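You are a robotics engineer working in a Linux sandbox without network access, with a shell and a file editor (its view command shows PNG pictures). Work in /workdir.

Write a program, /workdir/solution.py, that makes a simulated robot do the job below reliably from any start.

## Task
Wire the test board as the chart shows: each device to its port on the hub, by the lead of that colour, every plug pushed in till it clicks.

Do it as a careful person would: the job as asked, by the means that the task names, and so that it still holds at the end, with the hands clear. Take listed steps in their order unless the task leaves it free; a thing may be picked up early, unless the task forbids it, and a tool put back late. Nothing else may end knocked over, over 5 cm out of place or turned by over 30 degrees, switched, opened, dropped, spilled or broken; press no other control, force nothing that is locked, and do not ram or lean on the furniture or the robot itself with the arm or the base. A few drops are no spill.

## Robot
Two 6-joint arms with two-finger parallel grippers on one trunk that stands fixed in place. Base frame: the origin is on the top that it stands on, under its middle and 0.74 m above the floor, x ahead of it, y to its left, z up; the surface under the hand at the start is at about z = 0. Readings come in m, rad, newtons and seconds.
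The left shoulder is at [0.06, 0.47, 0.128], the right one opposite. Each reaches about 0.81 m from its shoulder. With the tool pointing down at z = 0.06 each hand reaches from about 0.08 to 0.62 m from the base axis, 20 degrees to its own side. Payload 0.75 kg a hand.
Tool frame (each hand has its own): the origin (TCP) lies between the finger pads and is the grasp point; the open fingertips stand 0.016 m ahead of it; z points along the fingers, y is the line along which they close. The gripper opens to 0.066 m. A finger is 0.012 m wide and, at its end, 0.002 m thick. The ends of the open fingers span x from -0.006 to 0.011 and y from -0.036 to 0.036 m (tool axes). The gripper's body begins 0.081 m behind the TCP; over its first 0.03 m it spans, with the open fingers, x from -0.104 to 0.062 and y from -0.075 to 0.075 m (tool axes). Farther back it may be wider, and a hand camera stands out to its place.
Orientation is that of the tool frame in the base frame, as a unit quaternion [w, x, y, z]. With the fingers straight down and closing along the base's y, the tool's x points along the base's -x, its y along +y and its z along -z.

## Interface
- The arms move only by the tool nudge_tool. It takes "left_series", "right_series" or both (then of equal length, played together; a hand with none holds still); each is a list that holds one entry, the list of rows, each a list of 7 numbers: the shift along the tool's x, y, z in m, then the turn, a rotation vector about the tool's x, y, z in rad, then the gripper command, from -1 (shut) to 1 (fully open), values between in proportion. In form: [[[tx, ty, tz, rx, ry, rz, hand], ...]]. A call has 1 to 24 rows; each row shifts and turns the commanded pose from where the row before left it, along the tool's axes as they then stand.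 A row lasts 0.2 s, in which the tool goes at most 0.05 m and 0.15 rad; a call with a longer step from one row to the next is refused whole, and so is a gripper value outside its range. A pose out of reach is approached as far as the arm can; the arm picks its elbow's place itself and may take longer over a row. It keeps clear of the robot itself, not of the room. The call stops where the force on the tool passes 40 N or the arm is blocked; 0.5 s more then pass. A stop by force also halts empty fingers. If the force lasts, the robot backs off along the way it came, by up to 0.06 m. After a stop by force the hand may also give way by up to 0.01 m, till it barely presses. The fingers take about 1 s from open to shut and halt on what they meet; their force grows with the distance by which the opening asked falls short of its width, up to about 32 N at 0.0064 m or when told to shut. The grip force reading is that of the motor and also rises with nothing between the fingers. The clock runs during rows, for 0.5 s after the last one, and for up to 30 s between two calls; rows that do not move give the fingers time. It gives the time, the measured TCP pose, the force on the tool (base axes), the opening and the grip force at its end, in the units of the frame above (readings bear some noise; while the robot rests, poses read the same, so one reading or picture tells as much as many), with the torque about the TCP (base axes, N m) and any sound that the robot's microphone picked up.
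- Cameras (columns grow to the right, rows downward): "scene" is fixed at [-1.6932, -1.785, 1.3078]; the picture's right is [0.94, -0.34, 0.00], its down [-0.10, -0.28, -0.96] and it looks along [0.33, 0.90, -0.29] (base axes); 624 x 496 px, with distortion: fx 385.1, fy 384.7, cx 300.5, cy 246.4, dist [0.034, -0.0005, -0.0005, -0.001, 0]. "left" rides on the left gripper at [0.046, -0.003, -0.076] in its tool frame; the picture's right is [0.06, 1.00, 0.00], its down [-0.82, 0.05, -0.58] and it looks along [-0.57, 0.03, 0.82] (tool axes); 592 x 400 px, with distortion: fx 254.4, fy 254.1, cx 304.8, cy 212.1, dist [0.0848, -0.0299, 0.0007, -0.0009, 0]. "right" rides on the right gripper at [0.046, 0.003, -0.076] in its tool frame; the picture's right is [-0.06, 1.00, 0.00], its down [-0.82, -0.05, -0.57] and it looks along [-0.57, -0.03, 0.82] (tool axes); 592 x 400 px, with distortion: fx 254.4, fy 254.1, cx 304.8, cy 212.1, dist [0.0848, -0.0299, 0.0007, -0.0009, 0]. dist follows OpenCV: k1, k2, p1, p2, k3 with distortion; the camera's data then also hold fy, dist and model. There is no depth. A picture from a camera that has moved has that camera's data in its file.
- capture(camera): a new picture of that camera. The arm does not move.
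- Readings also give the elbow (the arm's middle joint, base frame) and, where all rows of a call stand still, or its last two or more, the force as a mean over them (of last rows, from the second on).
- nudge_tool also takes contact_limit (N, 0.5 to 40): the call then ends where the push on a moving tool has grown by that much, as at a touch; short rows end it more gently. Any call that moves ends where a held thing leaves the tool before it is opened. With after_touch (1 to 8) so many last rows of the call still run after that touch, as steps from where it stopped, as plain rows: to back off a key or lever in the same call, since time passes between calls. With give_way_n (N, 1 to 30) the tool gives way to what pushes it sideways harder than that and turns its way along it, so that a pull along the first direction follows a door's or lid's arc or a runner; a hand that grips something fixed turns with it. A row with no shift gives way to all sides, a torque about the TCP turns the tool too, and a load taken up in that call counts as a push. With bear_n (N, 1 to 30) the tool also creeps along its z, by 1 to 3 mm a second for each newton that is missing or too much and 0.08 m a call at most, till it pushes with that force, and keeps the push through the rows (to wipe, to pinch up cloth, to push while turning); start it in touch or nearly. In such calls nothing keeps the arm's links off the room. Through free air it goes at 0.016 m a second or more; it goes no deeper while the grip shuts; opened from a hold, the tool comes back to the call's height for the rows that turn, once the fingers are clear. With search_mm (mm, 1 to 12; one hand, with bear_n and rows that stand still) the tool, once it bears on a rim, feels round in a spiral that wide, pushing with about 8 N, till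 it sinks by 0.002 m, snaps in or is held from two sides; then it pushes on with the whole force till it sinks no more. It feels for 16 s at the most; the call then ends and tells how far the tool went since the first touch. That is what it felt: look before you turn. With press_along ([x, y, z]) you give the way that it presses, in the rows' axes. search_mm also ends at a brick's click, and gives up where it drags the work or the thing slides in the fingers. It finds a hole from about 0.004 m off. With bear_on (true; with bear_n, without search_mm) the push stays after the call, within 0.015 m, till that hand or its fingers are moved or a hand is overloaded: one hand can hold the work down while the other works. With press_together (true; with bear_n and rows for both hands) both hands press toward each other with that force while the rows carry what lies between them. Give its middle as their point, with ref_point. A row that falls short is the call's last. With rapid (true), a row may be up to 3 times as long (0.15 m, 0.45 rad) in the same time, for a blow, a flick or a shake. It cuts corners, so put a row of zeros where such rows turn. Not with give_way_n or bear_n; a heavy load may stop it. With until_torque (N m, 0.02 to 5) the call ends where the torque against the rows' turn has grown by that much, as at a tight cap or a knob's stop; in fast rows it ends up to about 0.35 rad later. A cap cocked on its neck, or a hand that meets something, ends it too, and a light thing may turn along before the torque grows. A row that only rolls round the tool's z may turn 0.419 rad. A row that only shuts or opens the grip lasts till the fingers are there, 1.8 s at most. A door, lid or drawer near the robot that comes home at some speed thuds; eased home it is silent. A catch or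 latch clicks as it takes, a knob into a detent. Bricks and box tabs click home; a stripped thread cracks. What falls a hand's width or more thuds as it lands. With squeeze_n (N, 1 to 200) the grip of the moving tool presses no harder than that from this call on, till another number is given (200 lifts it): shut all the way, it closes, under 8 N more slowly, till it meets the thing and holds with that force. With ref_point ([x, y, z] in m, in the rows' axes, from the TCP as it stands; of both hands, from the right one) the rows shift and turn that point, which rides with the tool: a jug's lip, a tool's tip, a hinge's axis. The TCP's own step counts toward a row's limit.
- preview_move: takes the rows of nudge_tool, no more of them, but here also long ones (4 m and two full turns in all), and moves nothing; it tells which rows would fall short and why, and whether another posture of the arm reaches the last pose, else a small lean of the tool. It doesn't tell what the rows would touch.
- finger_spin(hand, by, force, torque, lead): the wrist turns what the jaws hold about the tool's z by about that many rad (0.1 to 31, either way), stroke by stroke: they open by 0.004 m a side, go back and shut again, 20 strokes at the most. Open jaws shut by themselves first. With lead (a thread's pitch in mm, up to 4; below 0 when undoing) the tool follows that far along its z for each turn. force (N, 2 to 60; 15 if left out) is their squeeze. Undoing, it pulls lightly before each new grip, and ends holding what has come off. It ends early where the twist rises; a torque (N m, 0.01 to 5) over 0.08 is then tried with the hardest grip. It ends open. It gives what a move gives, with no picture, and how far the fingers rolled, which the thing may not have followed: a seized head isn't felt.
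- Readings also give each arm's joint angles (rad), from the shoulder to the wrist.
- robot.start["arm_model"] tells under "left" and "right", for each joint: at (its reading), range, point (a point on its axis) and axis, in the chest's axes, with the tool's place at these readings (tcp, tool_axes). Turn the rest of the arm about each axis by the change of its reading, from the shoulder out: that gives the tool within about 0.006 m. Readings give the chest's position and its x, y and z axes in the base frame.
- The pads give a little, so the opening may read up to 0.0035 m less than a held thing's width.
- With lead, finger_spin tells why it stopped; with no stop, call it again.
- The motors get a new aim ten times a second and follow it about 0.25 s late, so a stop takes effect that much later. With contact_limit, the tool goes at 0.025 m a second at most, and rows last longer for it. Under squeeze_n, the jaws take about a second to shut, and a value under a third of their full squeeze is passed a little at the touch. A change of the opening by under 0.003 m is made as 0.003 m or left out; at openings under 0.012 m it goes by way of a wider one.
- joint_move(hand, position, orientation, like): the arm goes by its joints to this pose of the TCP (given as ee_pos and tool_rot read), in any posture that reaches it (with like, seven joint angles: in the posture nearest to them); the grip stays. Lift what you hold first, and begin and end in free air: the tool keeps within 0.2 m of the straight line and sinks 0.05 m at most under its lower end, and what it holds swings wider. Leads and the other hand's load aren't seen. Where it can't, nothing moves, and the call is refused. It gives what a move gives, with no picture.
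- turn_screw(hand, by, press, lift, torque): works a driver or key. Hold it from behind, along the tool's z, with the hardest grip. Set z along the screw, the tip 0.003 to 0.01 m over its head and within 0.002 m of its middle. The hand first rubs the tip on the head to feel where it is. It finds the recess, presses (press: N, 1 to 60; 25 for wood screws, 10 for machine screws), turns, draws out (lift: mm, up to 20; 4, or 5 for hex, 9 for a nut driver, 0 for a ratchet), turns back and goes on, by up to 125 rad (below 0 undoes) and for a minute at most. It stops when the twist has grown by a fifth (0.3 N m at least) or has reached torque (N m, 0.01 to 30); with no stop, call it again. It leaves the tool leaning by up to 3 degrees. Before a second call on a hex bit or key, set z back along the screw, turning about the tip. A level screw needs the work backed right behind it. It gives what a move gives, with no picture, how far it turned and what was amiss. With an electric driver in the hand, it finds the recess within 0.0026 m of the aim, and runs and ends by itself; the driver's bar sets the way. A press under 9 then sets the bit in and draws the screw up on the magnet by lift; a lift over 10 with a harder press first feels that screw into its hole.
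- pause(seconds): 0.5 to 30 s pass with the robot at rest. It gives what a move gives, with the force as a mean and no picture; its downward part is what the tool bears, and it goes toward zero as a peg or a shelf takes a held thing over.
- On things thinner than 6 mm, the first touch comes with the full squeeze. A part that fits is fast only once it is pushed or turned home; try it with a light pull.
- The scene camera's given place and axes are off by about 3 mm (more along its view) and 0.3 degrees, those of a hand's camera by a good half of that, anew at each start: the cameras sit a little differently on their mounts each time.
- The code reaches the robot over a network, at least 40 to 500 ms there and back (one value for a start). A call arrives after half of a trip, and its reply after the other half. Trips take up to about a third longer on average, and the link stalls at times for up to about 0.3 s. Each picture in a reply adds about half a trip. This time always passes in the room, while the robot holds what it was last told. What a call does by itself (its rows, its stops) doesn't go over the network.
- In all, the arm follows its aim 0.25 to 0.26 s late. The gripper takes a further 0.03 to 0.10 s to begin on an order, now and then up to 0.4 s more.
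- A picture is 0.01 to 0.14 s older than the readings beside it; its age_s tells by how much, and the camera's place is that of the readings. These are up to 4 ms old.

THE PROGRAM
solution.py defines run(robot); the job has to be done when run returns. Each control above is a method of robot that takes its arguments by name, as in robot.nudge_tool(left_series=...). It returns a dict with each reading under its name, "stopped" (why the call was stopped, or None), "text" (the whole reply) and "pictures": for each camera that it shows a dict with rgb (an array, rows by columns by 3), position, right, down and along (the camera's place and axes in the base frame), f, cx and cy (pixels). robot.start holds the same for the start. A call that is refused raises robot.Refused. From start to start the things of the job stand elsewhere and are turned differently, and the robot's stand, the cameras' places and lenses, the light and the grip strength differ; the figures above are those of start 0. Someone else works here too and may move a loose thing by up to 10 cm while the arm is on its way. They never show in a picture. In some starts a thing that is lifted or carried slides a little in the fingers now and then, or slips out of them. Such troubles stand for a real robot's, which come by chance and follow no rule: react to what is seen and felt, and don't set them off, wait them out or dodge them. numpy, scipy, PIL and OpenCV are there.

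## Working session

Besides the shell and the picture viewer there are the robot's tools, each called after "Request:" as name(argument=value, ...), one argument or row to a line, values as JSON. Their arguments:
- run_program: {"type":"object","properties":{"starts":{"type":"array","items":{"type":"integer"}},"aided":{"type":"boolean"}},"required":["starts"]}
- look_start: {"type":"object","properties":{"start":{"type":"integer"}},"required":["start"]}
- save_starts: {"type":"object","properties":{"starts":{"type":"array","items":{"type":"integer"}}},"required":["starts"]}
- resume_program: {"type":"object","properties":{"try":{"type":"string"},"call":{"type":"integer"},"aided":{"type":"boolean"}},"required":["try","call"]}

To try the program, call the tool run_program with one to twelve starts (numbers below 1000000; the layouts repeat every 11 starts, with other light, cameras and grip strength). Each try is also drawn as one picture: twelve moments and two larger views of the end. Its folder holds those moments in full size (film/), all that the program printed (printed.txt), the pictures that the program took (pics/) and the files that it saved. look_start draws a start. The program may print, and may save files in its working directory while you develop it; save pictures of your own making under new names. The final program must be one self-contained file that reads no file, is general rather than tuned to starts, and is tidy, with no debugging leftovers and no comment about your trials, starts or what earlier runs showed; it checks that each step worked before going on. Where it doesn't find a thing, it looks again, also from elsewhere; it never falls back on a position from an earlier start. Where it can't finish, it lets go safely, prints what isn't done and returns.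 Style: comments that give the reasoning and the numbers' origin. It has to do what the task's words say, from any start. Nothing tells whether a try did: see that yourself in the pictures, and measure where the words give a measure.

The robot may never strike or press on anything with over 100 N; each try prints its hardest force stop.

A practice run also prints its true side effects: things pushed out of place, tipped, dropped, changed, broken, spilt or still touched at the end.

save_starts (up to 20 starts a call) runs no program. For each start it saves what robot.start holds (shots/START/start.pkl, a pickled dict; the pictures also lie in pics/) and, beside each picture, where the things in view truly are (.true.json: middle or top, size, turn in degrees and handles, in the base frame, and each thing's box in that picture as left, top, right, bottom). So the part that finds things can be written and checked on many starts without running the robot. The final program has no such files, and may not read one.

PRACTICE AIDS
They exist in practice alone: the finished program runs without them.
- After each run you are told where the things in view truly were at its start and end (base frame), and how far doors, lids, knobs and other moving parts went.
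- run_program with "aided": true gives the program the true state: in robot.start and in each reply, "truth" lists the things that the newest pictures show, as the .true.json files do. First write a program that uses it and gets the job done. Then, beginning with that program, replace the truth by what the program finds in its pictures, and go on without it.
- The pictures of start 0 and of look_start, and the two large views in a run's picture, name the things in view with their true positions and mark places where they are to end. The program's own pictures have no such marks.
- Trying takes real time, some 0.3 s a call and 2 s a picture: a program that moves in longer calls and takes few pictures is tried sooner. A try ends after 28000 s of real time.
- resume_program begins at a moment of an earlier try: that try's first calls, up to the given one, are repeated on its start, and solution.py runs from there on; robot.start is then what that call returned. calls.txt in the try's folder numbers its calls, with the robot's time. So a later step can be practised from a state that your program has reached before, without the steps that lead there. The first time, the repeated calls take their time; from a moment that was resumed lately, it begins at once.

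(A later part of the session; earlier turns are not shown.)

```bash
cd /workdir && cat job.py
```

```text
from core import *  # DBG

# --------------------------------------------------- Moving an arm ---------------------------------------------------

# Each joint's stiffness in N m/rad (its torque against the angle by which it trails its aim), and the angle that its
# friction leaves it short.
STIFFNESS = np.array([70.0, 200.0, 240.0, 60.0, 100.0, 60.0])
PLAY = np.array([4, 7, 7, 2, 2, 3]) * 1e-3
# If the tool trails its aim by much more than this, the robot takes the arm for blocked and stops.
LONGEST_LAG, LARGEST_TWIST = 0.064, 6.5 * DEG
# Angles of the elbow's bend: nearly straight, where it can't be steered well, and far enough from that to push well.
LEAST_BEND, EASY_BEND = 0.25, 0.8
OPEN = 0.066  # the fingers' full opening
TRAVEL_Z = 0.11  # at this height of the TCP the fingertips pass over all leads and the 66 mm high boxes
HOVER = 0.068  # from this far back the camera sees a lying plug between the fingers, which are still above the leads


class Stopped(Exception):
    """A step ended early: the arm met something, what it held has left the fingers, or a check failed."""


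class Missing(Stopped):
    """A plug is nowhere to be seen, or out of reach."""


class Arm:
    """One arm with its camera. Its targets are true tool poses in the board's frame, unless said otherwise."""

    def __init__(self, robot, hand):
        self.robot, self.hand, start = robot, hand, robot.start
        self.side = 1 if hand == "left" else -1
        self.kinematics = Kinematics(start["arm_model"][hand], pose(start["chest position"]))
        self.mount = inverse(read_pose(start, hand)) @ Picture(start["pictures"][hand]).reading
        self.calibration = Calibration(self.kinematics, self.mount)
        self.grip, self.heard = 1.0, ""
        self.bias = np.zeros(6)  # added to every aim of the joints, against their sag
        self.parked = self.cornered = False
        self.read(start)
        self.aim = self.q  # the joint angles that were last commanded

    def read(self, reply):
        # The pose is given more finely than the joint angles, so these only serve to start from.
        angles = np.array(reply[self.hand + "_joint angles"])[Kinematics.JOINTS]
        self.q = self.kinematics.solve(read_pose(reply, self.hand), angles)
        self.gap = reply[self.hand + "_finger_gap"]
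        self.heard += " " + str(reply.get("heard", ""))
        self.force = np.array(reply[self.hand + "_ft_force"])  # DBG

    @property
    def tool(self):
        return self.calibration.tool(self.q)

    @property
    def shut(self):
        return self.grip < -0.9

    def unwound(self, q):
        """An empty hand may turn the long way round to keep its wrist in range. A held lead would be twisted."""
        return q if self.shut else np.r_[q[:5], (q[5] + np.pi) % (2 * np.pi) - np.pi]

    def joints_for(self, target, q):
        return self.unwound(self.calibration.joints_for(target, q))

    def rows_through(self, poses):
        return [[*difference(inverse(a) @ b, np.eye(4)).tolist(), self.grip] for a, b in zip(poses, poses[1:])]

    def rows_to(self, aim, speed):
        """Rows for a straight move from the last aim to these joint angles, which become the new aim."""
        if abs(aim[5] - self.aim[5]) > 2.5:  # near half a turn, the shorter way might be the wrong one for the wrist
            return self.rows_to((aim + self.aim) / 2, speed) + self.rows_to(aim, speed)
        begin, self.aim = self.kinematics.forward(self.aim), aim
        change = difference(self.kinematics.forward(aim), begin)
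        # Easing in and out makes the longest row 1.57 times the mean one, still within the 0.05 m and 0.15 rad allowed.
        count = int(max(np.linalg.norm(change[:3]) / 0.03, np.linalg.norm(change[3:]) / 0.09) / speed) + 1
        shares = (1 - np.cos(np.pi * np.arange(count + 1) / count)) / 2
        way = [pose(begin[:3, 3] + s * change[:3], rotvec(s * change[3:]) @ begin[:3, :3]) for s in shares]
        return self.rows_through(way)

    def send(self, rows, rest=1, **options):
        """Plays the rows, 24 to a call, and then some still ones for the soft arm to come to rest."""
        rows, self.parked = rows + [[0.0] * 6 + [self.grip]] * rest, False
        for first in range(0, len(rows), 24):
            try:
                reply = self.robot.nudge_tool(**{self.hand + "_series": [rows[first:first + 24]]}, **options)
            except self.robot.Refused as refusal:
                self.aim = self.q
                raise Stopped(str(refusal))
            self.read(reply)
            LOG.append(dict(kind="move", hand=self.hand, command=self.kinematics.forward(self.aim), tool=self.tool, reply={k: v for k, v in reply.items() if k != "pictures"}))  # DBG
            if "heard" in reply: note("HEARD", reply["heard"])  # DBG
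            if reply["stopped"] or "out of reach" in reply["text"]:
                note("STOPPED", reply["stopped"], where(self.tool)[:3])  # DBG
                # After a stop the robot's commanded pose is the measured one.
                self.aim, self.bias, self.cornered = self.q, np.zeros(6), not reply["stopped"]
                raise Stopped(reply["stopped"] or "the arm can't get there")

    def bend(self, target):
        """The elbow's bend with the tool at this pose; below zero if the arm can't get there."""
        q = self.joints_for(target, self.q)
        low, high = self.kinematics.range.T
        error = difference(self.calibration.tool(q), target)
        return q[2] if np.abs(error).max() < MM and np.all((q > low + 0.03) & (q < high - 0.03)) else -1.0

    def from_shoulder(self, point):
        """The level distance of a point from the arm's upright first axis."""
        return np.linalg.norm((self.calibration.to_base(point) - self.kinematics.points[0])[:2])

    def accepts(self, way):
        """Asks the robot whether it can go through these poses of its own frame."""
        reply = self.robot.preview_move(**{self.hand + "_series": [self.rows_through(way)]})
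        return "every row is in reach" in reply["text"]

    def reaches(self, target):
        """Whether the arm gets to this pose without coming too near the trunk or its own shoulder."""
        if self.bend(target) < LEAST_BEND:
            return False
        q = self.joints_for(target, self.q)
        aim = self.kinematics.forward(q)
        # By preview_move, a low hand meets the trunk when its rear is within 0.065 m of the base axis. On the far
        # side the forearm has to pass the trunk too. The true arm may be 0.025 m nearer than it reads.
        rear = apply(aim, [0, 0, -0.15])
        if aim[2, 3] < 0.13 and np.hypot(rear[0], max(self.side * rear[1], 0)) < 0.09:
            return False
        # Near the shoulder much depends on how the hand is turned. Between the distances that are always and never
        # free, the robot is asked, for a way in from outside and with some millimetres to spare.
        inward = (self.kinematics.points[0] - apply(aim, [0, 0, -0.06])) * [1, 1, 0]
        distance = np.linalg.norm(inward)
        if distance > 0.215 or distance < (0.15 if aim[2, 3] < 0.05 else 0.1):
            return distance > 0.215
        way = [self.kinematics.forward(self.aim)]
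        if abs(q[5] - self.aim[5]) > 2.5:
            way.append(self.kinematics.forward((self.aim + q) / 2))
        way.append(pose(-0.1 * inward / distance + [0, 0, 0.15]) @ aim)
        way.append(pose(5 * MM * inward / distance - [0, 0, 3 * MM]) @ aim)
        return self.accepts(way)

    def can_visit(self, target):
        """Whether the hand can also come and go along its fingers."""
        return self.reaches(target) and self.reaches(target @ pose([0, 0, -HOVER]))

    def give(self, target):
        """The angles by which the joints give way for a newton along each of the board's axes, and the hardest push.

        Aiming the joints that much farther makes the soft arm push straight. Aiming the tool farther along x would
        not, as the arm is much softer in some directions than in others.
        """
        tool, J = self.kinematics.forward(self.joints_for(target, self.q) + self.calibration.state[6:12], True)
        forces = target[:3, :3] @ tool[:3, :3].T
        angles = np.c_[forces, np.cross(tool[:3, 2] * 13 * MM, forces)] @ J / STIFFNESS  # the plug is 13 mm ahead
        shift, twist = np.split(J @ angles[0], 2)
        return angles, min(LONGEST_LAG / np.linalg.norm(shift), LARGEST_TWIST / np.linalg.norm(twist))

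    def go(self, *targets, speed=0.9, extra=0.0, learn=False, **options):
        """Goes through these poses, with `extra` added to the joints' aim. Gives the error that is left at the end."""
        rows, before, q = [], self.q, self.q
        for target in targets:
            goal = self.joints_for(target, q)
            aim = goal + self.bias + extra + PLAY * np.clip((goal - q) / 0.003, -1, 1)  # on in the way that it turns
            rows, q = rows + self.rows_to(aim, speed), goal
        self.send(rows, **options)
        # More than 0.012 rad short is a touch, not sag. A joint that friction held tells nothing of its sag.
        self.short, self.stuck = np.clip(q - self.q, -0.012, 0.012), np.abs(self.q - before) < 0.001
        if learn:
            self.bias += 0.5 * self.short * ~self.stuck
        error = difference(self.tool, targets[-1])
        if np.abs(error[:3]).max() > 0.01: note("   off", show(error), self.force, "at", where(targets[-1])[:3])  # DBG
        return error

    def go_roughly(self, target):
        """Goes to a pose of the robot's own frame."""
        self.send(self.rows_to(self.unwound(self.kinematics.solve(target, self.q)), 0.9))

    def settle(self, target, tolerance, moves, axes=(0, 1, 2)):
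        """Corrects till the error along these axes is within the tolerance. Joints that stick are urged on."""
        urge = np.zeros(6)
        for _ in range(moves):
            error = self.go(target, speed=0.3, extra=urge, learn=True)
            if np.linalg.norm(error[list(axes)]) < tolerance and np.linalg.norm(error[:3]) < 3 * MM:
                break
            urge = (urge + 0.6 * self.short) * self.stuck
        note("   settled", _, show(error), self.force)  # DBG
        return error

    def set_opening(self, gap):
        """The fingers go to this opening during the next move."""
        self.grip = float(np.clip(2 * gap / OPEN - 1, -1, 1))

    def move_fingers(self, gap):
        self.set_opening(gap)
        self.send([], rest=2)

    def travel(self, target):
        """Goes up and comes down along the fingers, so that they don't sweep through the leads."""
        here, path = self.tool, []
        level = max(TRAVEL_Z, min(here[2, 3], target[2, 3]))
        if here[2, 3] < level - 5 * MM:
            path.append(here @ pose([0, 0, -(level - here[2, 3]) / abs(here[2, 2])]))
        if target[2, 3] < level - 5 * MM:
            path.append(target @ pose([0, 0, -(level - target[2, 3]) / abs(target[2, 2])]))
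        return self.go(*path, target)

    def work_free(self):
        """Leaves the edge of the arm's range by the first short way up that the robot accepts."""
        here, self.cornered = self.kinematics.forward(self.aim), False
        for x, y, z in ((0.02, 0, 0.09), (0, 0, 0.09), (0, 0.05, 0.06), (0, -0.05, 0.06), (-0.05, 0, 0.05)):
            if self.accepts([here, pose([x, y, z]) @ here]):
                return self.go_roughly(pose([x, y, z]) @ here)

    def park(self):
        """Goes up and out to its own side, clear of the work and of the other arm."""
        if not self.parked:
            if self.tool[2, 3] < TRAVEL_Z:
                self.travel(self.tool @ pose([0, 0, -0.09]))
            self.go_roughly(hand_down([0.24, 0.36 * self.side, 0.25]))
            self.parked = True

    def capture(self):
        reply = self.robot.capture(camera=self.hand)
        picture = Picture(reply["pictures"][self.hand])
        picture.mask_fingers(self.mount, self.gap)
        self.q = self.kinematics.solve(picture.reading @ inverse(self.mount), self.q)
        picture.pose = self.calibration.camera(self.q)
        LOG.append(dict(kind="look", hand=self.hand, tag="", pic=reply["pictures"][self.hand], q=self.q, gap=self.gap, pose=picture.pose, tool=self.tool, truth=reply.get("truth")))  # DBG
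        return picture

    def sight_board(self):
        """Takes a picture and starts the calibration afresh from it. Gives the number of sockets that bear it out."""
        picture = self.capture()
        board, camera = guess_board(picture)
        self.calibration.reset(board)
        sockets = self.calibration.update(picture, self.q, guess=camera)
        note("board", self.hand, len(sockets), where(board))  # DBG
        return len(sockets)

    def find_board(self):
        """Looks ahead from one place after another, all higher than the board, and then confirms it from close by."""
        for x, y, z, lean in ((0.19, 0.16, 0.2, 28), (0.2, 0.12, 0.22, 16), (0.28, 0.16, 0.2, 38),
                              (0.15, 0.2, 0.25, 26), (0.36, 0.12, 0.22, 30)):
            self.go_roughly(hand_down([x, y * self.side, z], lean * DEG))
            if self.sight_board() >= 5:  # as many sockets of three shapes don't line up by chance
                self.go(hand_down([-0.11, 0.14 * self.side, 0.14], 40 * DEG))
                if self.sight_board() >= 6:
                    return
        raise Stopped("the board was not found")


# --------------------------------------------------- Ways to grip ---------------------------------------------------

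def hand_points(gap):
    """Points on the tapering fingers, on the front of the gripper's body and on the camera, in the tool frame."""
    finger = [(x, side * (gap / 2 + y), z) for side in (-1, 1) for z in np.arange(-40, 17, 4) * MM
              for x in np.linspace(-6 * MM + (z - 16 * MM) * 0.06, 10 * MM - (z - 16 * MM) * 0.2, 4)
              for y in np.linspace(0, 2 * MM - (z - 16 * MM) * 0.34, 3)]
    body = [(x, y, -81 * MM) for x in np.linspace(-0.104, 0.062, 9) for y in np.linspace(-0.075, 0.075, 9)]
    camera = [(x, y, -60 * MM) for x in (0.03, 0.066) for y in (-0.022, 0, 0.022)]
    return np.array(finger + body + camera)


def finger_columns(gap):
    """The space that the fingers and the gap between them pass through on their way down, in the tool frame."""
    half = gap / 2 / MM + 2
    return columns(np.arange(-8, 13, 2.5), np.linspace(-half, half, 15), np.arange(16, -56, -4))


def holds_plug(gap):
    """The pads give, so a plug's 15 mm read as about 14. A wider reading means that it is askew or not alone."""
    return 0.012 < gap < 0.0155


class Grasp:
    """A way to take a plug: the hand's lean, the place along the plug, the opening, and the turn and roll against it.

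    A grip serves for plugging in if it holds the body squarely and leans toward the nose, which keeps the gripper off
    the board. The best leans by 12 degrees and holds the middle. All others only fetch a plug out of a tight place.
< truncated lines 275-617 >
... each miss.
        fits = [fit_plug(picture, colour, held @ pose([x * MM, 0, 0]), SLID, camera, (12, 6, 3, 2), 0.6)
                for x in (0, -7, -13, 5)]
        far, far_share = max(fits, key=lambda fit: fit[1])
        moved = np.linalg.norm(difference(far, held) * [1, 0, 1, 0, 0.03, 0]) > 4 * MM  # the nose is 0.03 m ahead
        slid = moved and far_share > max(share + min(0.15 + 0.1 * self.misses[socket], 0.3), 0.8)
        note("   held", show(difference(near, held)), round(share, 2), show(difference(far, held)), round(far_share, 2), "SLID" * int(slid))  # DBG
        if BIAS: near = near @ step_pose(BIAS.pop(0))  # DBG
        # A plug that is hard to see is gripped anew once, and then trusted to be where the grip put it.
        return (far, False) if slid else (near, share > 0.4 or self.misses[socket] % 2 == 1)

    def enter(self, arm, socket, held, aim):
        """Brings the nose 2 mm into the mouth of the socket, whose lead-in forgives about 2 mm."""
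        nose, grip = nose_length(socket), inverse(held)
        correction = np.array([0, 0, 0.4 * MM])  # the arm sags a little in the last step
        for turn in range(3):
            if turn:
                arm.go(aim @ seat(socket, nose + 13 * MM) @ grip, speed=0.3)
            # All steps go the same way, so that the joints' friction stays on one side.
            arm.go(aim @ seat(socket, nose + 8 * MM) @ grip, speed=0.3, learn=True)
            arm.settle(aim @ seat(socket, nose + 2 * MM) @ grip, 0.8 * MM, 4, axes=(1, 2))
            arm.go(pose(correction) @ aim @ seat(socket, nose - 2 * MM) @ grip, speed=0.1)
            off = difference(arm.tool @ held, aim @ seat(socket))[:3] * [0, 1, 1]
            if abs(off[1]) < 1.2 * MM and abs(off[2]) < 0.8 * MM:
                break
            correction -= 0.6 * np.clip(off, -2 * MM, 2 * MM)
            note("   again from", off / MM)  # DBG

    def press_home(self, arm, socket, held, aim):
        """Pushes harder and harder till the click is heard. Tells whether it was."""
        nose, grip, arm.heard, steer = nose_length(socket), inverse(held), "", np.zeros(3)
        angles, most = arm.give(seat(socket) @ grip)
        off = lambda: difference(arm.tool @ held, seat(socket))[:3]
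        # Stages of (pushes in N, upward force in N, speed). The detent takes some 15 N, and the joints' friction
        # adds to that. A plug that has gone in askew and jams is freed by bearing down and up while pushing.
        ramp, hard = np.unique(np.minimum([7, 12, 17, 21], most)), min(most + 4, 24)
        stages = (ramp, 0, 0.12), ([hard], 0, 0.6), ([26], -7, 0.3), ([26], 9, 0.3), ([28], -3, 0.9)
        for pushes, lift, speed in stages:
            with suppress(Stopped):
                for push in pushes:
                    note("   push", round(push), show(difference(arm.tool @ held, seat(socket))), arm.force, round(most))  # DBG
                    if nose + off()[0] > 3.5 * MM:  # this deep in, the socket guides the nose
                        target = pose([2 * MM, 0, 0]) @ arm.tool
                    else:
                        steer = np.clip(steer - 0.7 * (off() - aim[:3, 3]) * [0, 1, 1], -2 * MM, 2 * MM)
                        target = pose(steer) @ aim @ seat(socket, -off()[0] - 1.5 * MM) @ grip
                    arm.go(target, speed=speed, extra=[push, 0, lift] @ angles)
                    if "snap" in arm.heard:
                        break
                note("   pushed", show(difference(arm.tool @ held, seat(socket))), arm.force)  # DBG
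                arm.go(arm.tool, speed=0.25)  # takes the push off, or the hand would leap when it opens
            note("   eased", show(difference(arm.tool @ held, seat(socket))), arm.force)  # DBG
            # More force is no use if the nose stands on the rim or beside the socket, or the grip has changed.
            missed = nose + off()[0] < 2.5 * MM or abs(off()[1]) > 2.5 * MM or not holds_plug(arm.gap)
            if "snap" in arm.heard or missed:
                break
        return "snap" in arm.heard

    def leave_in(self, arm, socket):
        """Opens no wider than the 34 mm from socket to socket, and draws up and a little away from the board."""
        self.filled.add(socket)
        self.seated.add(socket)
        arm.move_fingers(0.034)
        arm.go(arm.tool @ pose([0.004, 0, -HOVER]), speed=0.6)

    def plug_in(self, arm, colour, socket, held, clutter):
        """Carries the plug to its socket and puts it in. If that fails twice, it is laid down for a new grip."""
        front = seat(socket, nose_length(socket) + 0.018)  # from here the camera sees the socket over the nose
        over = pose([front[0, 3], front[1, 3], CARRY_Z])
        arm.go(*[p @ inverse(held) for p in self.way_up(arm, held, clutter) + [over, front]], speed=0.6)
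        for _ in range(2):
            held, in_place = self.fit_held(arm, self.look(arm, held, tag="front"), colour, socket, held)
            if not (in_place and holds_plug(arm.gap)):
                self.misses[socket] += 1
                break
            aim = pose(DITHER[self.misses[socket] % len(DITHER)])
            self.enter(arm, socket, held, aim)
            if self.press_home(arm, socket, held, aim):
                return self.leave_in(arm, socket)
            self.misses[socket] += 1
            self.look(arm, held, tag="failed")  # DBG
            try:
                arm.go(front @ inverse(held), speed=0.3, contact_limit=30)
            except Stopped:  # it holds fast, so it is in; the inspection will tell how far
                return self.leave_in(arm, socket)
        self.put_down(arm, colour, socket, held, clutter, [pose(over[:3, 3], (arm.tool @ held)[:3, :3])])

    def connect_one(self, colour):
        """Puts one plug of this lead in, or else moves it to where that can be done next time."""
        plug, socket, pictures = self.locate(colour)
        note("=====", colour, socket, where(plug), time.strftime("%X"))  # DBG
        if len(LOG) > 1100: raise SystemExit  # DBG
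        arms = self.arms_for(socket_y(socket))
        arm = self.arm_for(plug, arms)
        if arm is None:
            raise Missing("no hand can grip the plug")
        stuck = [other for other in self.loose[colour] if other is not plug and not self.arm_for(other, arms)]
        own = arm is arms[0]  # the other arm only hands the plug over, by way of the table
        held, fit, clutter = self.pick(self.use(arm), colour, plug, pictures, GRASPS, socket if own else None)
        if stuck and self.tows[colour] < 3:
            self.tow(arm, colour, socket, held, clutter, stuck[0])
        elif fit and own:
            self.plug_in(arm, colour, socket, held, clutter)
        else:
            self.put_down(arm, colour, socket, held, clutter, self.way_up(arm, held, clutter))

    # Checking and mending

    def inspect(self):
        """Looks at every plug that was put in, from up to three places, as a lead may hide it from one.

        One that is gone counts as loose, one that stands out as proud. The limit is under half of the 4 mm at which
        the detent holds a plug that hasn't clicked; it is wider for one that a second push didn't move.
        """
        colours = {socket: colour for colour, sockets in self.wiring.items() for socket in sockets}
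        unsure, faults = set(self.filled), {}
        for shift, height in ((0.03, 0.2), (-0.02, 0.22), (0.0, 0.19)):
            waiting = sorted(unsure, key=socket_y)
            while waiting:
                y = socket_y(waiting[0]) + shift
                picture = self.view(self.arms_for(y)[0], -0.015, y, height, tag="inspect")
                for socket in [s for s in waiting if abs(socket_y(s) - y) < 0.055]:
                    waiting.remove(socket)
                    out = stands_out(picture, colours[socket], socket) if picture else None
                    if out is not None and out < (3 * MM if socket in self.pushed else 1.8 * MM):
                        unsure.remove(socket)
                        self.seated.add(socket)
                    elif out is not None:
                        faults[socket] = out, picture
        self.proud = {s: faults[s] for s in unsure if s in faults and faults[s][0] <= nose_length(s)}
        self.seated -= {s for s in unsure if s in faults and s not in self.proud}
        note("INSPECTED", {s: round(v[0] / MM, 1) for s, v in self.proud.items()}, "open", set(colours) - self.seated, "unsure", unsure)  # DBG

    def push_again(self, colour, socket):
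        """Grips a proud plug where it is and pushes. If that twice brings no click, it is drawn out and put in anew."""
        out, picture = self.proud.pop(socket)
        note("===== again", colour, socket, out / MM)  # DBG
        arm = self.use(self.arms_for(socket_y(socket))[0])
        grasps = [grasp for grasp in GRASPS if grasp.for_plugging]
        held, fit, clutter = self.pick(arm, colour, seat(socket, out), [picture], grasps, socket)
        if fit and not self.press_home(arm, socket, held, np.eye(4)):
            self.pushed ^= {socket}
            if socket not in self.pushed:
                self.seated.remove(socket)
                return self.plug_in(arm, colour, socket, held, clutter)
        self.leave_in(arm, socket)

    def let_go(self):
        """Gets both hands empty and free after a step that went wrong."""
        for arm in self.arms:
            tips = apply(arm.tool, [0, 0, 16 * MM])
            with suppress(Stopped):
                # A plug in mid air is lowered to the table first. One that is in its socket stays there.
                if arm.shut and arm.gap > 1.5 * MM and tips[2] > 0.012 and tips[0] < -0.024:
                    back = pose([min(CLEAR_X - tips[0], 0), 0, 0]) @ arm.tool
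                    arm.go(back, pose([0, 0, 5 * MM - tips[2]]) @ back, speed=0.4)
            with suppress(Stopped):
                if arm.shut:
                    arm.move_fingers(0.028)
                if arm.cornered:
                    arm.work_free()

    def attempt(self, step, *arguments):
        """Runs a step. Gives None if it worked, else the reason, with the hands emptied."""
        try:
            step(*arguments)
        except Stopped as reason:
            note("FAILED", arguments, reason)  # DBG
            FAILS.append(reason)  # DBG
            if len(FAILS) == CAP: raise SystemExit  # DBG
            self.let_go()
            return reason

    def insist(self, step, *arguments):
        return self.attempt(step, *arguments) and self.attempt(step, *arguments)

    # The whole

    def calibrate(self, arm):
        """Two more views in working postures, turned differently, tell the joints' offsets from the board's place."""
        self.use(arm).find_board()
        for x, y, z, lean, yaw in ((-0.1, 0.08, 0.08, 24, 15), (-0.09, 0.26, 0.1, 28, -15)):
            arm.go(hand_down([x, y * arm.side, z], lean * DEG, yaw * arm.side * DEG))
            self.look(arm, tag="calibrate")

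    def find_wiring(self):
        """Reads the chart, from where the camera looks over the board at all of it; if need be from elsewhere."""
        for x, y, z, lean in ((-0.04, 0.06, 0.28, 54), (-0.1, 0.1, 0.26, 60), (-0.03, 0.0, 0.31, 49)):
            for arm in self.arms[::-1]:
                target = hand_down([x, y * arm.side, z], lean * DEG)
                if arm.reaches(target):
                    self.use(arm).travel(target)
                    self.wiring = read_chart(arm.capture()) or {}
                    LOG[-1]["tag"] = "chart"  # DBG
                    if self.wiring:
                        return
        raise Stopped("the chart could not be read")

    def next_colour(self, colours):
        """The lead to wire next: leads already wired should loop over as few loose plugs as can be."""
        def covers(first, later):
            # A wired lead stands 0.07 m out from its sockets, and its other 0.27 m make a bow between them.
            low, high = sorted(map(socket_y, self.wiring[first]))
            depth = 0.07 + np.sqrt(max(0.135 ** 2 - (high - low) ** 2 / 4, 0))
            inside = [min(p[1, 3] - low, high - p[1, 3], p[0, 3] + depth) for p in self.loose[later]]
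            return np.sum(np.clip(np.array(inside) / 0.03 + 1, 0, 1))

        # A lead that needs towing sweeps the table, so it had better come late. Changes of arm only break ties.
        side = {colour: socket_y(self.wiring[colour][0]) > 0 for colour in colours}
        towed = {colour: any(self.room(plug) < 0.17 for plug in self.loose[colour]) for colour in colours}
        trouble = {pair: covers(*pair) + 0.5 * towed[pair[0]] for pair in itertools.permutations(colours, 2)}

        def cost(order):
            changes = sum(side[a] != side[b] for a, b in zip(order, order[1:]))
            return sum(trouble[pair] for pair in itertools.combinations(order, 2)) + 0.01 * changes

        return min(itertools.permutations(colours), key=cost)[0]

    def wire(self):
        """Does the job. Gives a list of what is not done."""
        for step in ((self.calibrate, self.arms[0]), (self.calibrate, self.arms[1]), (self.find_wiring,)):
            trouble = self.insist(*step)
            if trouble:
                return [f"nothing is wired, as {trouble}"]
        note(self.wiring)  # DBG
        if TEST: TEST(self)  # DBG
        for arm in self.arms[::-1]:
            self.attempt(self.survey, arm, [c for c in self.wiring if socket_y(self.wiring[c][0]) * arm.side > 0])
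        # The first round should do. Later ones take up what was missed, or was pulled out while others were wired.
        for _ in range(4):
            waiting = list(filter(self.open_sockets, self.wiring))
            while waiting:
                colour = self.next_colour(waiting)
                waiting.remove(colour)
                for _ in range(6):  # two plugs, each of which may need a tow, a hand-over or a new grip
                    if not self.open_sockets(colour) or isinstance(self.attempt(self.connect_one, colour), Missing):
                        break
            for colour, sockets in self.wiring.items():
                for socket in sockets:
                    if socket in self.proud:
                        self.attempt(self.push_again, colour, socket)
            self.attempt(self.inspect)
            if not self.proud and not any(map(self.open_sockets, self.wiring)):
                break
        return [f"the {colour} lead is not home in socket {socket}" for colour, sockets in self.wiring.items()
                for socket in sockets if socket in self.proud or socket not in self.seated]


def run(robot):
    job = Job(robot)
    undone = job.wire()
    for arm in job.arms:
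        if job.insist(arm.park):
            undone.append(f"the {arm.hand} hand is not back at rest")
    print("Not done: " + "; ".join(undone) if undone else "All leads are plugged in as the chart shows.")
TEST, FAILS, CAP, BIAS = None, [], 10, []  # DBG
```

```bash
cd /workdir && sed -n 273,450p job.py
```

```text
    A grip serves for plugging in if it holds the body squarely and leans toward the nose, which keeps the gripper off
    the board. The best leans by 12 degrees and holds the middle. All others only fetch a plug out of a tight place.
    """

    def __init__(self, lean, along, gap, turn=0, roll=0):
        self.lean, self.turn, self.roll = lean * DEG, turn * DEG, roll * DEG
        self.along, self.gap = along * MM, gap * MM
        self.for_plugging = turn == roll == 0 and lean > 0 and along > -10
        self.cost = abs(lean - 12) / 25 + abs(along + 1) / 20 + 0.3 * (gap < 28)
        if not self.for_plugging:
            self.cost += 2 + 2 * abs(np.sin(self.turn)) + 0.5 * (abs(turn) > 90) + abs(roll) / 12

    def like(self, other):
        return (abs(self.lean - other.lean) < 10 * DEG and abs(self.along - other.along) < 5 * MM
                and (self.turn, self.roll) == (other.turn, other.roll))

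    def pose(self, plug, raised=0.0):
        """The tool's pose: the fingertips reach 4.5 mm below the plug's middle, but stay 2.5 mm above the table."""
        point = apply(plug, [self.along, 0, 0])
        tip_z = max(point[2] - 4.5 * MM, 2.5 * MM) + raised * (self.along > -10 * MM and not self.roll)
        turned = rotvec([0, 0, heading(plug) + self.turn]) @ rotvec([self.roll, 0, 0])
        hand = pose(rotation=turned) @ hand_down([0, 0, 0], self.lean)
        lowest = apply(hand, [(x * MM, y * self.gap / 2, 16 * MM) for x in (-6, 9) for y in (-1, 1)])[:, 2].min()
        pads = apply(hand, [1.5 * MM, 0, 11 * MM])  # the part of the pads that meets a lying plug
        return pose([point[0] - pads[0], point[1] - pads[1], tip_z - lowest]) @ hand


# Square on the body, the boot (-19 mm) or the lead, with 3 or 6.5 mm to spare on each side.
GRASPS = [Grasp(lean, along, gap) for lean in (-20, -8, 4, 12, 20, 28, 36)
          for along in (2, -1, -5, -9, -19, -32, -45) for gap in (21, 28)]
# Askew or back to front, where the wrist's range or the shoulder forbids a square grip.
GRASPS += [Grasp(lean, along, 28 if turn == 180 else 38, turn)
           for lean in (-20, -8, 12, 28) for along in (0, -9, -19, -32) for turn in (25, -25, 180, 155, -155)]
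# Tilted sideways, away from the shoulder or from a lead above the plug.
GRASPS += [Grasp(lean, along, 24, 0, roll)
           for lean in (-20, -8, 4, 16) for along in (5, -3) for roll in (12, -12, 22, -22)]


# ------------------------------------------------------ The job ------------------------------------------------------

CARRY_Z = 0.075  # a carried plug passes 20 mm above those that are in
CLEAR_X = -0.075  # their boots end at x = -38 mm, and a carried plug's nose is 26 mm ahead of its middle
CRAMPED = 0.23  # nearer than this to a shoulder's axis, the choice of grips shrinks
TOW_LENGTH = 0.40  # a lead is about 0.42 m long, so from this far off it begins to draw its other plug
# Where to aim, by the number of misses at a socket. If the same aim fails thrice, its error is not by chance.
DITHER = np.array([(0, 0, 0), (0, 0, 0), (0, 0, 0), (0, 0, 1.2), (0, 1.2, 0), (0, -1.2, 0), (0, 0, -1.2)]) * MM


def socket_y(socket):
    return SOCKETS[socket][0]


def nose_length(socket):
    return NOSE[SOCKETS[socket][1]]


class Job:
    """What is known of the work, and the steps that do it. `held` is always a plug's pose in the tool frame."""

    def __init__(self, robot):
        self.arms = [Arm(robot, "left"), Arm(robot, "right")]
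        self.wiring = {}  # colour: (device, port)
        self.loose = {colour: [] for colour in COLOURS}  # where plugs were last seen lying
        self.filled, self.seated = set(), set()  # sockets that ever had their plug, and those that have it now
        self.proud, self.pushed = {}, set()  # sockets whose plug stands out; those pushed again without a new click
        self.misses, self.tows = dict.fromkeys(SOCKETS, 0), dict.fromkeys(COLOURS, 0)
        self.used_grasps = []

    def use(self, arm):
        """Only one arm works at a time, so the two can't meet."""
        for other in self.arms:
            if other is not arm:
                other.park()
        return arm

    def arms_for(self, y):
        """Both arms, the one whose shoulder is nearer to this place on the board first."""
        return self.arms[::1 if self.arms[0].calibration.to_base([0, y, 0])[1] > 0 else -1]

    def open_sockets(self, colour):
        return [socket for socket in self.wiring[colour] if socket not in self.seated]

    # Finding the plugs

    def look(self, arm, held=None, tag=""):
        """Takes a picture and refines the arm's calibration with it."""
        picture = arm.capture()
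        before = picture.pose  # DBG
        rest = picture.without([seat(socket) for socket in self.seated] + ([] if held is None else [arm.tool @ held]))
        used = arm.calibration.update(rest, arm.q, self.seated)  # KEEPCALL
        picture.pose = rest.pose
        LOG[-1].update(tag=tag, pose=picture.pose, tool=arm.tool, seated=set(self.seated), used=used, held=held)  # DBG
        if np.abs(difference(picture.pose, before)[:3]).max() > MM or tag == "front": note("   look", tag, used, show(difference(picture.pose, before)))  # DBG
        return picture

    def note_plugs(self, picture, colours):
        """Brings the list of loose plugs up to date. An older sighting stands unless the picture disproves it."""
        picture = picture.without([seat(socket) for socket in self.seated])
        for colour in filter(self.open_sockets, colours):
            found, count = find_plugs(picture, colour), len(self.open_sockets(colour))
            if len(found) == 1 < count:  # the two plugs of a lead may touch and make one patch
                found += find_plugs(picture.without([found[0][0]]), colour)
            new = [plug for plug, _ in sorted(found, key=lambda pair: -pair[1])]
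            kept = [plug for plug in self.loose[colour]
                    if not absent(picture, colour, plug) and not any(same(plug, other) for other in new)]
            self.loose[colour] = (new + kept)[:count]
            if found: note("   seen", colour, *[f"{where(p)[[0, 1, 2, 3, 5]]} {s:.2f}" for p, s in found])  # DBG

    def forget(self, colour, plug):
        self.loose[colour] = [other for other in self.loose[colour] if not same(other, plug)]

    def view(self, arm, x, y, height, tag="view"):
        """A picture of this place from that height, or None if this arm can't take it."""
        targets = []
        for lean in np.array([5, -10, 18, -25, 30, -38]) * DEG:
            # The part of the picture that the open fingers leave free lies 11 degrees off their direction.
            eye = np.array([x - height * np.tan(lean + 11 * DEG), y, height])
            hand = hand_down([0, 0, 0], lean)
            targets.append(pose(eye - apply(hand, arm.mount[:3, 3])) @ hand)
        targets.sort(key=lambda target: -min(arm.bend(target), EASY_BEND))
        target = next((target for target in targets if target[0, 3] < 0.03 and arm.reaches(target)), None)
        if target is None:
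            return None
        self.use(arm).set_opening(OPEN)
        arm.travel(target)
        picture = self.look(arm, tag=tag)
        self.note_plugs(picture, self.wiring)
        return picture

    def survey(self, arm, colours):
        """Looks over the arm's side of the table, from the board backward, till the plugs of these leads are found."""
        for x, y in ((-0.07, 0.1), (-0.07, 0.33), (-0.19, 0.33), (-0.19, 0.1), (-0.31, 0.1), (-0.31, 0.3),
                     (-0.12, 0.48)):
            if any(len(self.loose[colour]) < len(self.open_sockets(colour)) for colour in colours):
                self.view(arm, x, y * arm.side, 0.25)

    def room(self, plug):
        return min(arm.from_shoulder(plug[:3, 3]) for arm in self.arms)

    def arm_for(self, plug, arms):
        """The first of these arms that can grip this plug at all."""
        return next((arm for arm in arms if any(self.possible(arm, grasp, plug) for grasp in GRASPS)), None)

    def choose(self, colour):
        """The plug of this lead to go next, and its socket."""
        sockets = sorted(self.open_sockets(colour), key=socket_y)
        plugs = sorted(self.loose[colour], key=lambda plug: plug[1, 3])
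        if not plugs:
            raise Missing("no loose plug found")
        if len(plugs) == 1 or len(sockets) == 1:
            return min(itertools.product(plugs, sockets), key=lambda pair: abs(pair[0][1, 3] - socket_y(pair[1])))
        # The right plug goes to the right socket, so that the lead doesn't cross itself. The stiff lead takes its
        # other plug along. So the plug with the shorter way outward goes first, unless that way leads inward, toward
        # its fellow; and one near a shoulder goes before it can be shoved out of reach.
        spreads = np.array([plugs[0][1, 3] - socket_y(sockets[0]), socket_y(sockets[1]) - plugs[1][1, 3]])
        first = int(np.argmin(spreads) if spreads.min() > -0.02 else np.argmax(spreads))
        if min(map(self.room, plugs)) < CRAMPED:
            first = int(np.argmin([self.room(plug) for plug in plugs]))
        if not self.arm_for(plugs[first], self.arms):
            first = 1 - first
        return plugs[first], sockets[first]

    def locate(self, colour):
        """The next plug, its socket and a new picture from right above that plug, which may have been moved."""
        for turn in range(4):
            for arm in self.arms_for(socket_y(self.wiring[colour][0])):
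                if turn == 0 or not self.loose[colour]:
                    self.survey(arm, [colour])
            before, socket = self.choose(colour)
            x, y = before[:2, 3]
            arms = self.arms_for(socket_y(socket) if abs(y - socket_y(socket)) < 0.1 else y)  # spares a change of arms
            picture = next(filter(None, (self.view(arm, min(x, -0.04), y, 0.22) for arm in arms)), None)
            if picture and self.loose[colour]:
                plug, socket = self.choose(colour)
                if np.linalg.norm(plug[:3, 3] - before[:3, 3]) < 0.02:
                    return plug, socket, [picture]
        return *self.choose(colour), []
```

```bash
cd /workdir && sed -n 450,620p job.py
```

```text
    # Picking up and laying down

    def clearance(self, target, gap, plug):
        """How near the hand comes to the board and the plugs in it, on the last 50 mm of its way to this pose."""
        middles = [seat(s)[:3, 3] for s in self.seated if np.linalg.norm(seat(s)[:3, 3] - plug[:3, 3]) > 0.015]
        boxes = OBSTACLES + [(middle - [0.024, 0.0075, 0.007], middle + [0.014, 0.0075, 0.007]) for middle in middles]
        points = np.concatenate([apply(target, hand_points(gap) - [0, 0, back]) for back in (0, 0.015, 0.03, 0.05)])
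        return min(np.linalg.norm(points - np.clip(points, low, high), axis=1).min() for low, high in boxes)

    def possible(self, arm, grasp, plug):
        target = grasp.pose(plug)
        return self.clearance(target, grasp.gap, plug) > 3 * MM and arm.can_visit(target)

    def plan_grasp(self, arm, plug, clutter, grasps, socket):
        """The best grip, the share of the fingers' way that leads cross, and whether the grip serves for the socket."""
        bends = {lean: arm.bend(Grasp(lean / DEG, 0, 0).pose(seat(socket))) if socket else EASY_BEND
                 for lean in {grasp.lean for grasp in grasps}}

        def backward(grasp):
            """A hand that faces the robot is at the end of its wrist's range."""
            return np.cos(heading(plug) + grasp.turn) < -0.2

        def cost(share, grasp):
            """Having to lay the plug down and grip it anew costs 2, as much as leads across 8 % of the way."""
            stretch = np.interp(bends[grasp.lean], [LEAST_BEND, 0.3, EASY_BEND], [3.5, 2, 0]) * grasp.for_plugging
            repeats = sum(grasp.like(other) for place, other in self.used_grasps if same(place, plug))
            return 25 * share + grasp.cost + stretch + 3 * backward(grasp) + 2 * repeats

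        rated = [(clutter.share(apply(grasp.pose(plug), finger_columns(grasp.gap))), grasp) for grasp in grasps]
        for share, grasp in sorted(rated, key=lambda pair: cost(*pair)):
            if self.possible(arm, grasp, plug):
                if clutter.views: note("plan" if grasp.for_plugging else "plan rescue", arm.hand, np.r_[grasp.lean / DEG, grasp.along / MM, grasp.turn / DEG, grasp.gap / MM, grasp.roll / DEG], "clutter", round(share, 2), "plain", round(rated[[g.cost for g in grasps].index(0)][0], 2), "bend", round(bends[grasp.lean], 2))  # DBG
                return grasp, share, grasp.for_plugging and bends[grasp.lean] > 0.28 and not backward(grasp)
        raise Stopped("no way to grip the plug")

    def find_again(self, picture, colour, plug):
        """The plug's pose in a close picture. If someone has moved it meanwhile, the step begins again."""
        spread = SEEN_PROPPED
        if plug[2, 3] < 9 * MM and plug[2, 2] > np.cos(4 * DEG):  # near enough to flat on the table
            plug, spread = pose([*plug[:2, 3], BODY[2] / 2], rotvec([0, 0, heading(plug)])), SEEN_LYING
        near, share = fit_plug(picture.without_leads(colour), colour, plug, spread, picture.pose)
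        note("   again", show(difference(near, plug)), round(share, 2))  # DBG
        if share > 0.55:
            return near
        self.forget(colour, plug)
        self.note_plugs(picture, [colour])
        raise Stopped("the plug is no longer where it was")

    def pick(self, arm, colour, plug, pictures, grasps, socket):
        """Grips the plug. Gives its pose in the hand, whether the grip serves for the socket, and the leads around."""
        # The close picture is the second one that tells the leads' height, so the grip is planned again after it.
        # A hand that then has to turn looks once more, as its errors change with the posture.
        grasp, _, _ = self.plan_grasp(arm, plug, Clutter(colour, plug, []), grasps, socket)
        for _ in range(2):
            arm.set_opening(grasp.gap)
            arm.travel(grasp.pose(plug) @ pose([0, 0, -HOVER]))
            pictures = pictures + [self.look(arm, tag="hover")]
            plug = self.find_again(pictures[-1], colour, plug)
            clutter = Clutter(colour, plug, pictures)
            hovered, (grasp, share, fit) = grasp, self.plan_grasp(arm, plug, clutter, grasps, socket)
            if grasp.turn == hovered.turn:
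                break
        target = grasp.pose(plug, 3 * MM * (share > 0.02))  # fingertips that stay higher pinch no lead on the table
        self.used_grasps.append((plug, grasp))
        if grasp is not hovered:
            arm.set_opening(grasp.gap)
            arm.go(target @ pose([0, 0, -HOVER]), speed=0.6)
        # The fingers are centred while their tips are still just above the plug.
        arm.settle(target @ pose([0, 0, -0.016]), (grasp.gap - BODY[1]) / 3, 3, axes=(0, 1))
        if np.linalg.norm(arm.settle(target, 1.5 * MM, 3)[:3]) > 4 * MM:
            raise Stopped("the fingers did not get down beside the plug")
        arm.move_fingers(0)
        if 0.0155 < arm.gap and fit:  # a lead beside the plug is caught too: grip again above it
            note("pinched", arm.gap)  # DBG
            arm.move_fingers(grasp.gap)
            arm.settle(grasp.pose(plug, 5 * MM), 1.5 * MM, 3)
            arm.move_fingers(0)
        held = inverse(arm.tool) @ plug
        note("grip", arm.gap, where(held))  # DBG
        self.forget(colour, plug)
        if arm.gap < 1.5 * MM:
            raise Stopped("the fingers closed on nothing")
        if not (fit and holds_plug(arm.gap)):
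            return held, False, clutter
        # The flat pads have centred the plug and turned it parallel to them.
        axis = held[:3, 0] * [1, 0, 1] / np.linalg.norm(held[::2, 0])
        return pose(held[:3, 3] * [1, 0, 1], np.c_[axis, [0, 1, 0], np.cross(axis, [0, 1, 0])]), True, clutter

    def way_up(self, arm, held, clutter):
        """Poses that draw a lying plug back from under any lead or plug, and then lift it."""
        plug = arm.tool @ held

        def above(back):
            space = columns(np.arange(-8, 29, 2.5) - back, np.arange(-8, 9, 2), np.arange(8, 70, 4))
            return clutter.share(apply(plug, space))

        backs = sorted((0, 15, 30, 45, 60), key=lambda back: above(back) + back / 1000)
        back = next(back for back in backs if back == 0 or arm.reaches(plug @ pose([-back * MM, 0, 0]) @ inverse(held)))
        note("   back", back, [round(above(b), 2) for b in (0, 15, 30, 45, 60)])  # DBG
        x, y, z = apply(plug, [-back * MM, 0, 0])
        path = [(x, y, z + 3 * MM)] if back else []
        path += [(CLEAR_X, y, z + 5 * MM)] if x > CLEAR_X else []
        return [pose(place, plug[:3, :3]) for place in path + [(min(x, CLEAR_X), y, CARRY_Z)]]

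    def put_down(self, arm, colour, socket, held, clutter, path):
        """Takes the held plug along this path, and lays it on a free spot, as near as can be facing its socket."""
        plug = path[-1]
        turn = np.clip(-heading(plug), -90 * DEG, 90 * DEG)  # the stiff lead would spring back from more
        ends = [seat(s)[:3, 3] for s in self.wiring[colour] if s in self.seated]
        ends += [other[:3, 3] for other in self.loose[colour]]
        others = [other[:3, 3] for plugs in self.loose.values() for other in plugs]

        def cost(place):
            """Worst are leads in the way of the next grip, and a spread of over 0.2 m, where the lead pulls back."""
            crowd = clutter.share(place + columns(np.arange(-18, 29, 3), np.arange(-20, 21, 3), np.arange(-6, 60, 4)))
            stretch = sum(max(np.linalg.norm(place - end) - 0.2, 0) for end in ends)
            near = sum(np.linalg.norm(place - other) < 0.045 for other in others)
            detour = 4 * np.linalg.norm((place - plug[:3, 3])[:2]) + 2 * abs(place[1] - socket_y(socket))
            return 10 * crowd + 30 * stretch + near + detour

        places = [np.array([x, plug[1, 3] + y, BODY[2] / 2])
                  for x in np.arange(-0.09, -0.22, -0.02) for y in np.arange(-0.2, 0.21, 0.02)]
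        spots = [(rating + (1 - share) * abs(turn), pose(place, rotvec([0, 0, share * turn]) @ plug[:3, :3]))
                 for place, rating in zip(places, map(cost, places)) for share in (1, 0.6, 0.3, 0)]
        spots.sort(key=lambda pair: pair[0])
        spot = next((spot for _, spot in spots if arm.can_visit(spot @ inverse(held))), None)
        if spot is None:
            raise Stopped("no place to lay the plug down")
        # It is let go when the plug or a fingertip, whichever is lower, is 1.5 mm above the table.
        above = pose([0, 0, CARRY_Z - spot[2, 3]]) @ spot
        lowest = np.r_[apply(above @ inverse(held), hand_points(arm.gap)), apply(above, PLUG_PARTS[0])][:, 2].min()
        note("put down", spot[:3, 3] / MM, round(cost(spot[:3, 3]), 2))  # DBG
        path = path + [above, pose([0, 0, 0.012 - lowest]) @ above]
        arm.go(*[p @ inverse(held) for p in path], speed=0.6, learn=True)
        arm.go(pose([0, 0, 1.5 * MM - lowest]) @ above @ inverse(held), speed=0.3)
        self.loose[colour].append(pose(spot[:3, 3], rotvec([0, 0, heading(above)])))
        arm.move_fingers(0.028)

    def tow(self, arm, colour, socket, held, clutter, stuck):
        """Draws the lead's other plug out of a place where no hand can grip it, and lays the held one down again."""
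        path = self.way_up(arm, held, clutter)
        path.append(pose([0, 0, TRAVEL_Z - CARRY_Z]) @ path[-1])
        headed = lambda angle: rotvec([0, 0, angle - heading(path[-1])]) @ path[-1][:3, :3]
        # The pull goes toward the middle of the table and a little ahead, away from the shoulder; each time farther.
        inward, length = -np.sign(stuck[1, 3]), TOW_LENGTH + 0.04 * self.tows[colour]
        x = np.clip(stuck[0, 3] + 0.08, -0.2, -0.1)
        ends = [pose([x, stuck[1, 3] + inward * share * length, TRAVEL_Z], headed(angle))
                for share in (1, 0.9, 0.8) for angle in (inward * 60 * DEG, inward * 30 * DEG, heading(path[-1]))]
        end = next((end for end in ends if arm.reaches(end @ inverse(held))), path[-1])
        self.tows[colour] += 1
        self.loose[colour] = []
        note("tow", where(stuck), where(end))  # DBG
        arm.go(*[p @ inverse(held) for p in path + [end]], speed=0.4)
        self.look(arm, held, tag="towed")  # DBG
        backs = [pose([x, stuck[1, 3] + inward * 0.2, TRAVEL_Z], rotation) for rotation in (headed(0), end[:3, :3])]
        back = next((back for back in backs if arm.reaches(back @ inverse(held))), end)
        self.put_down(arm, colour, socket, held, clutter, [back])

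    # Plugging in

    def fit_held(self, arm, picture, colour, socket, held):
        """Measures the plug in the fingers. Gives its pose and whether that is sure enough to plug it in."""
        picture.clear = np.ones_like(picture.clear)  # the plug is seen against the fingers
        camera = arm.calibration.camera_on_tool()
        near, share = fit_plug(picture, colour, held, HELD, camera, darker=0.6)
        # It has slid if a pose far from the expected one fits clearly better. One picture doesn't give such a pose
        # closely enough, so it is gripped anew. A lead across it can feign a slide, hence more proof after each miss.
        fits = [fit_plug(picture, colour, held @ pose([x * MM, 0, 0]), SLID, camera, (12, 6, 3, 2), 0.6)
                for x in (0, -7, -13, 5)]
        far, far_share = max(fits, key=lambda fit: fit[1])
```

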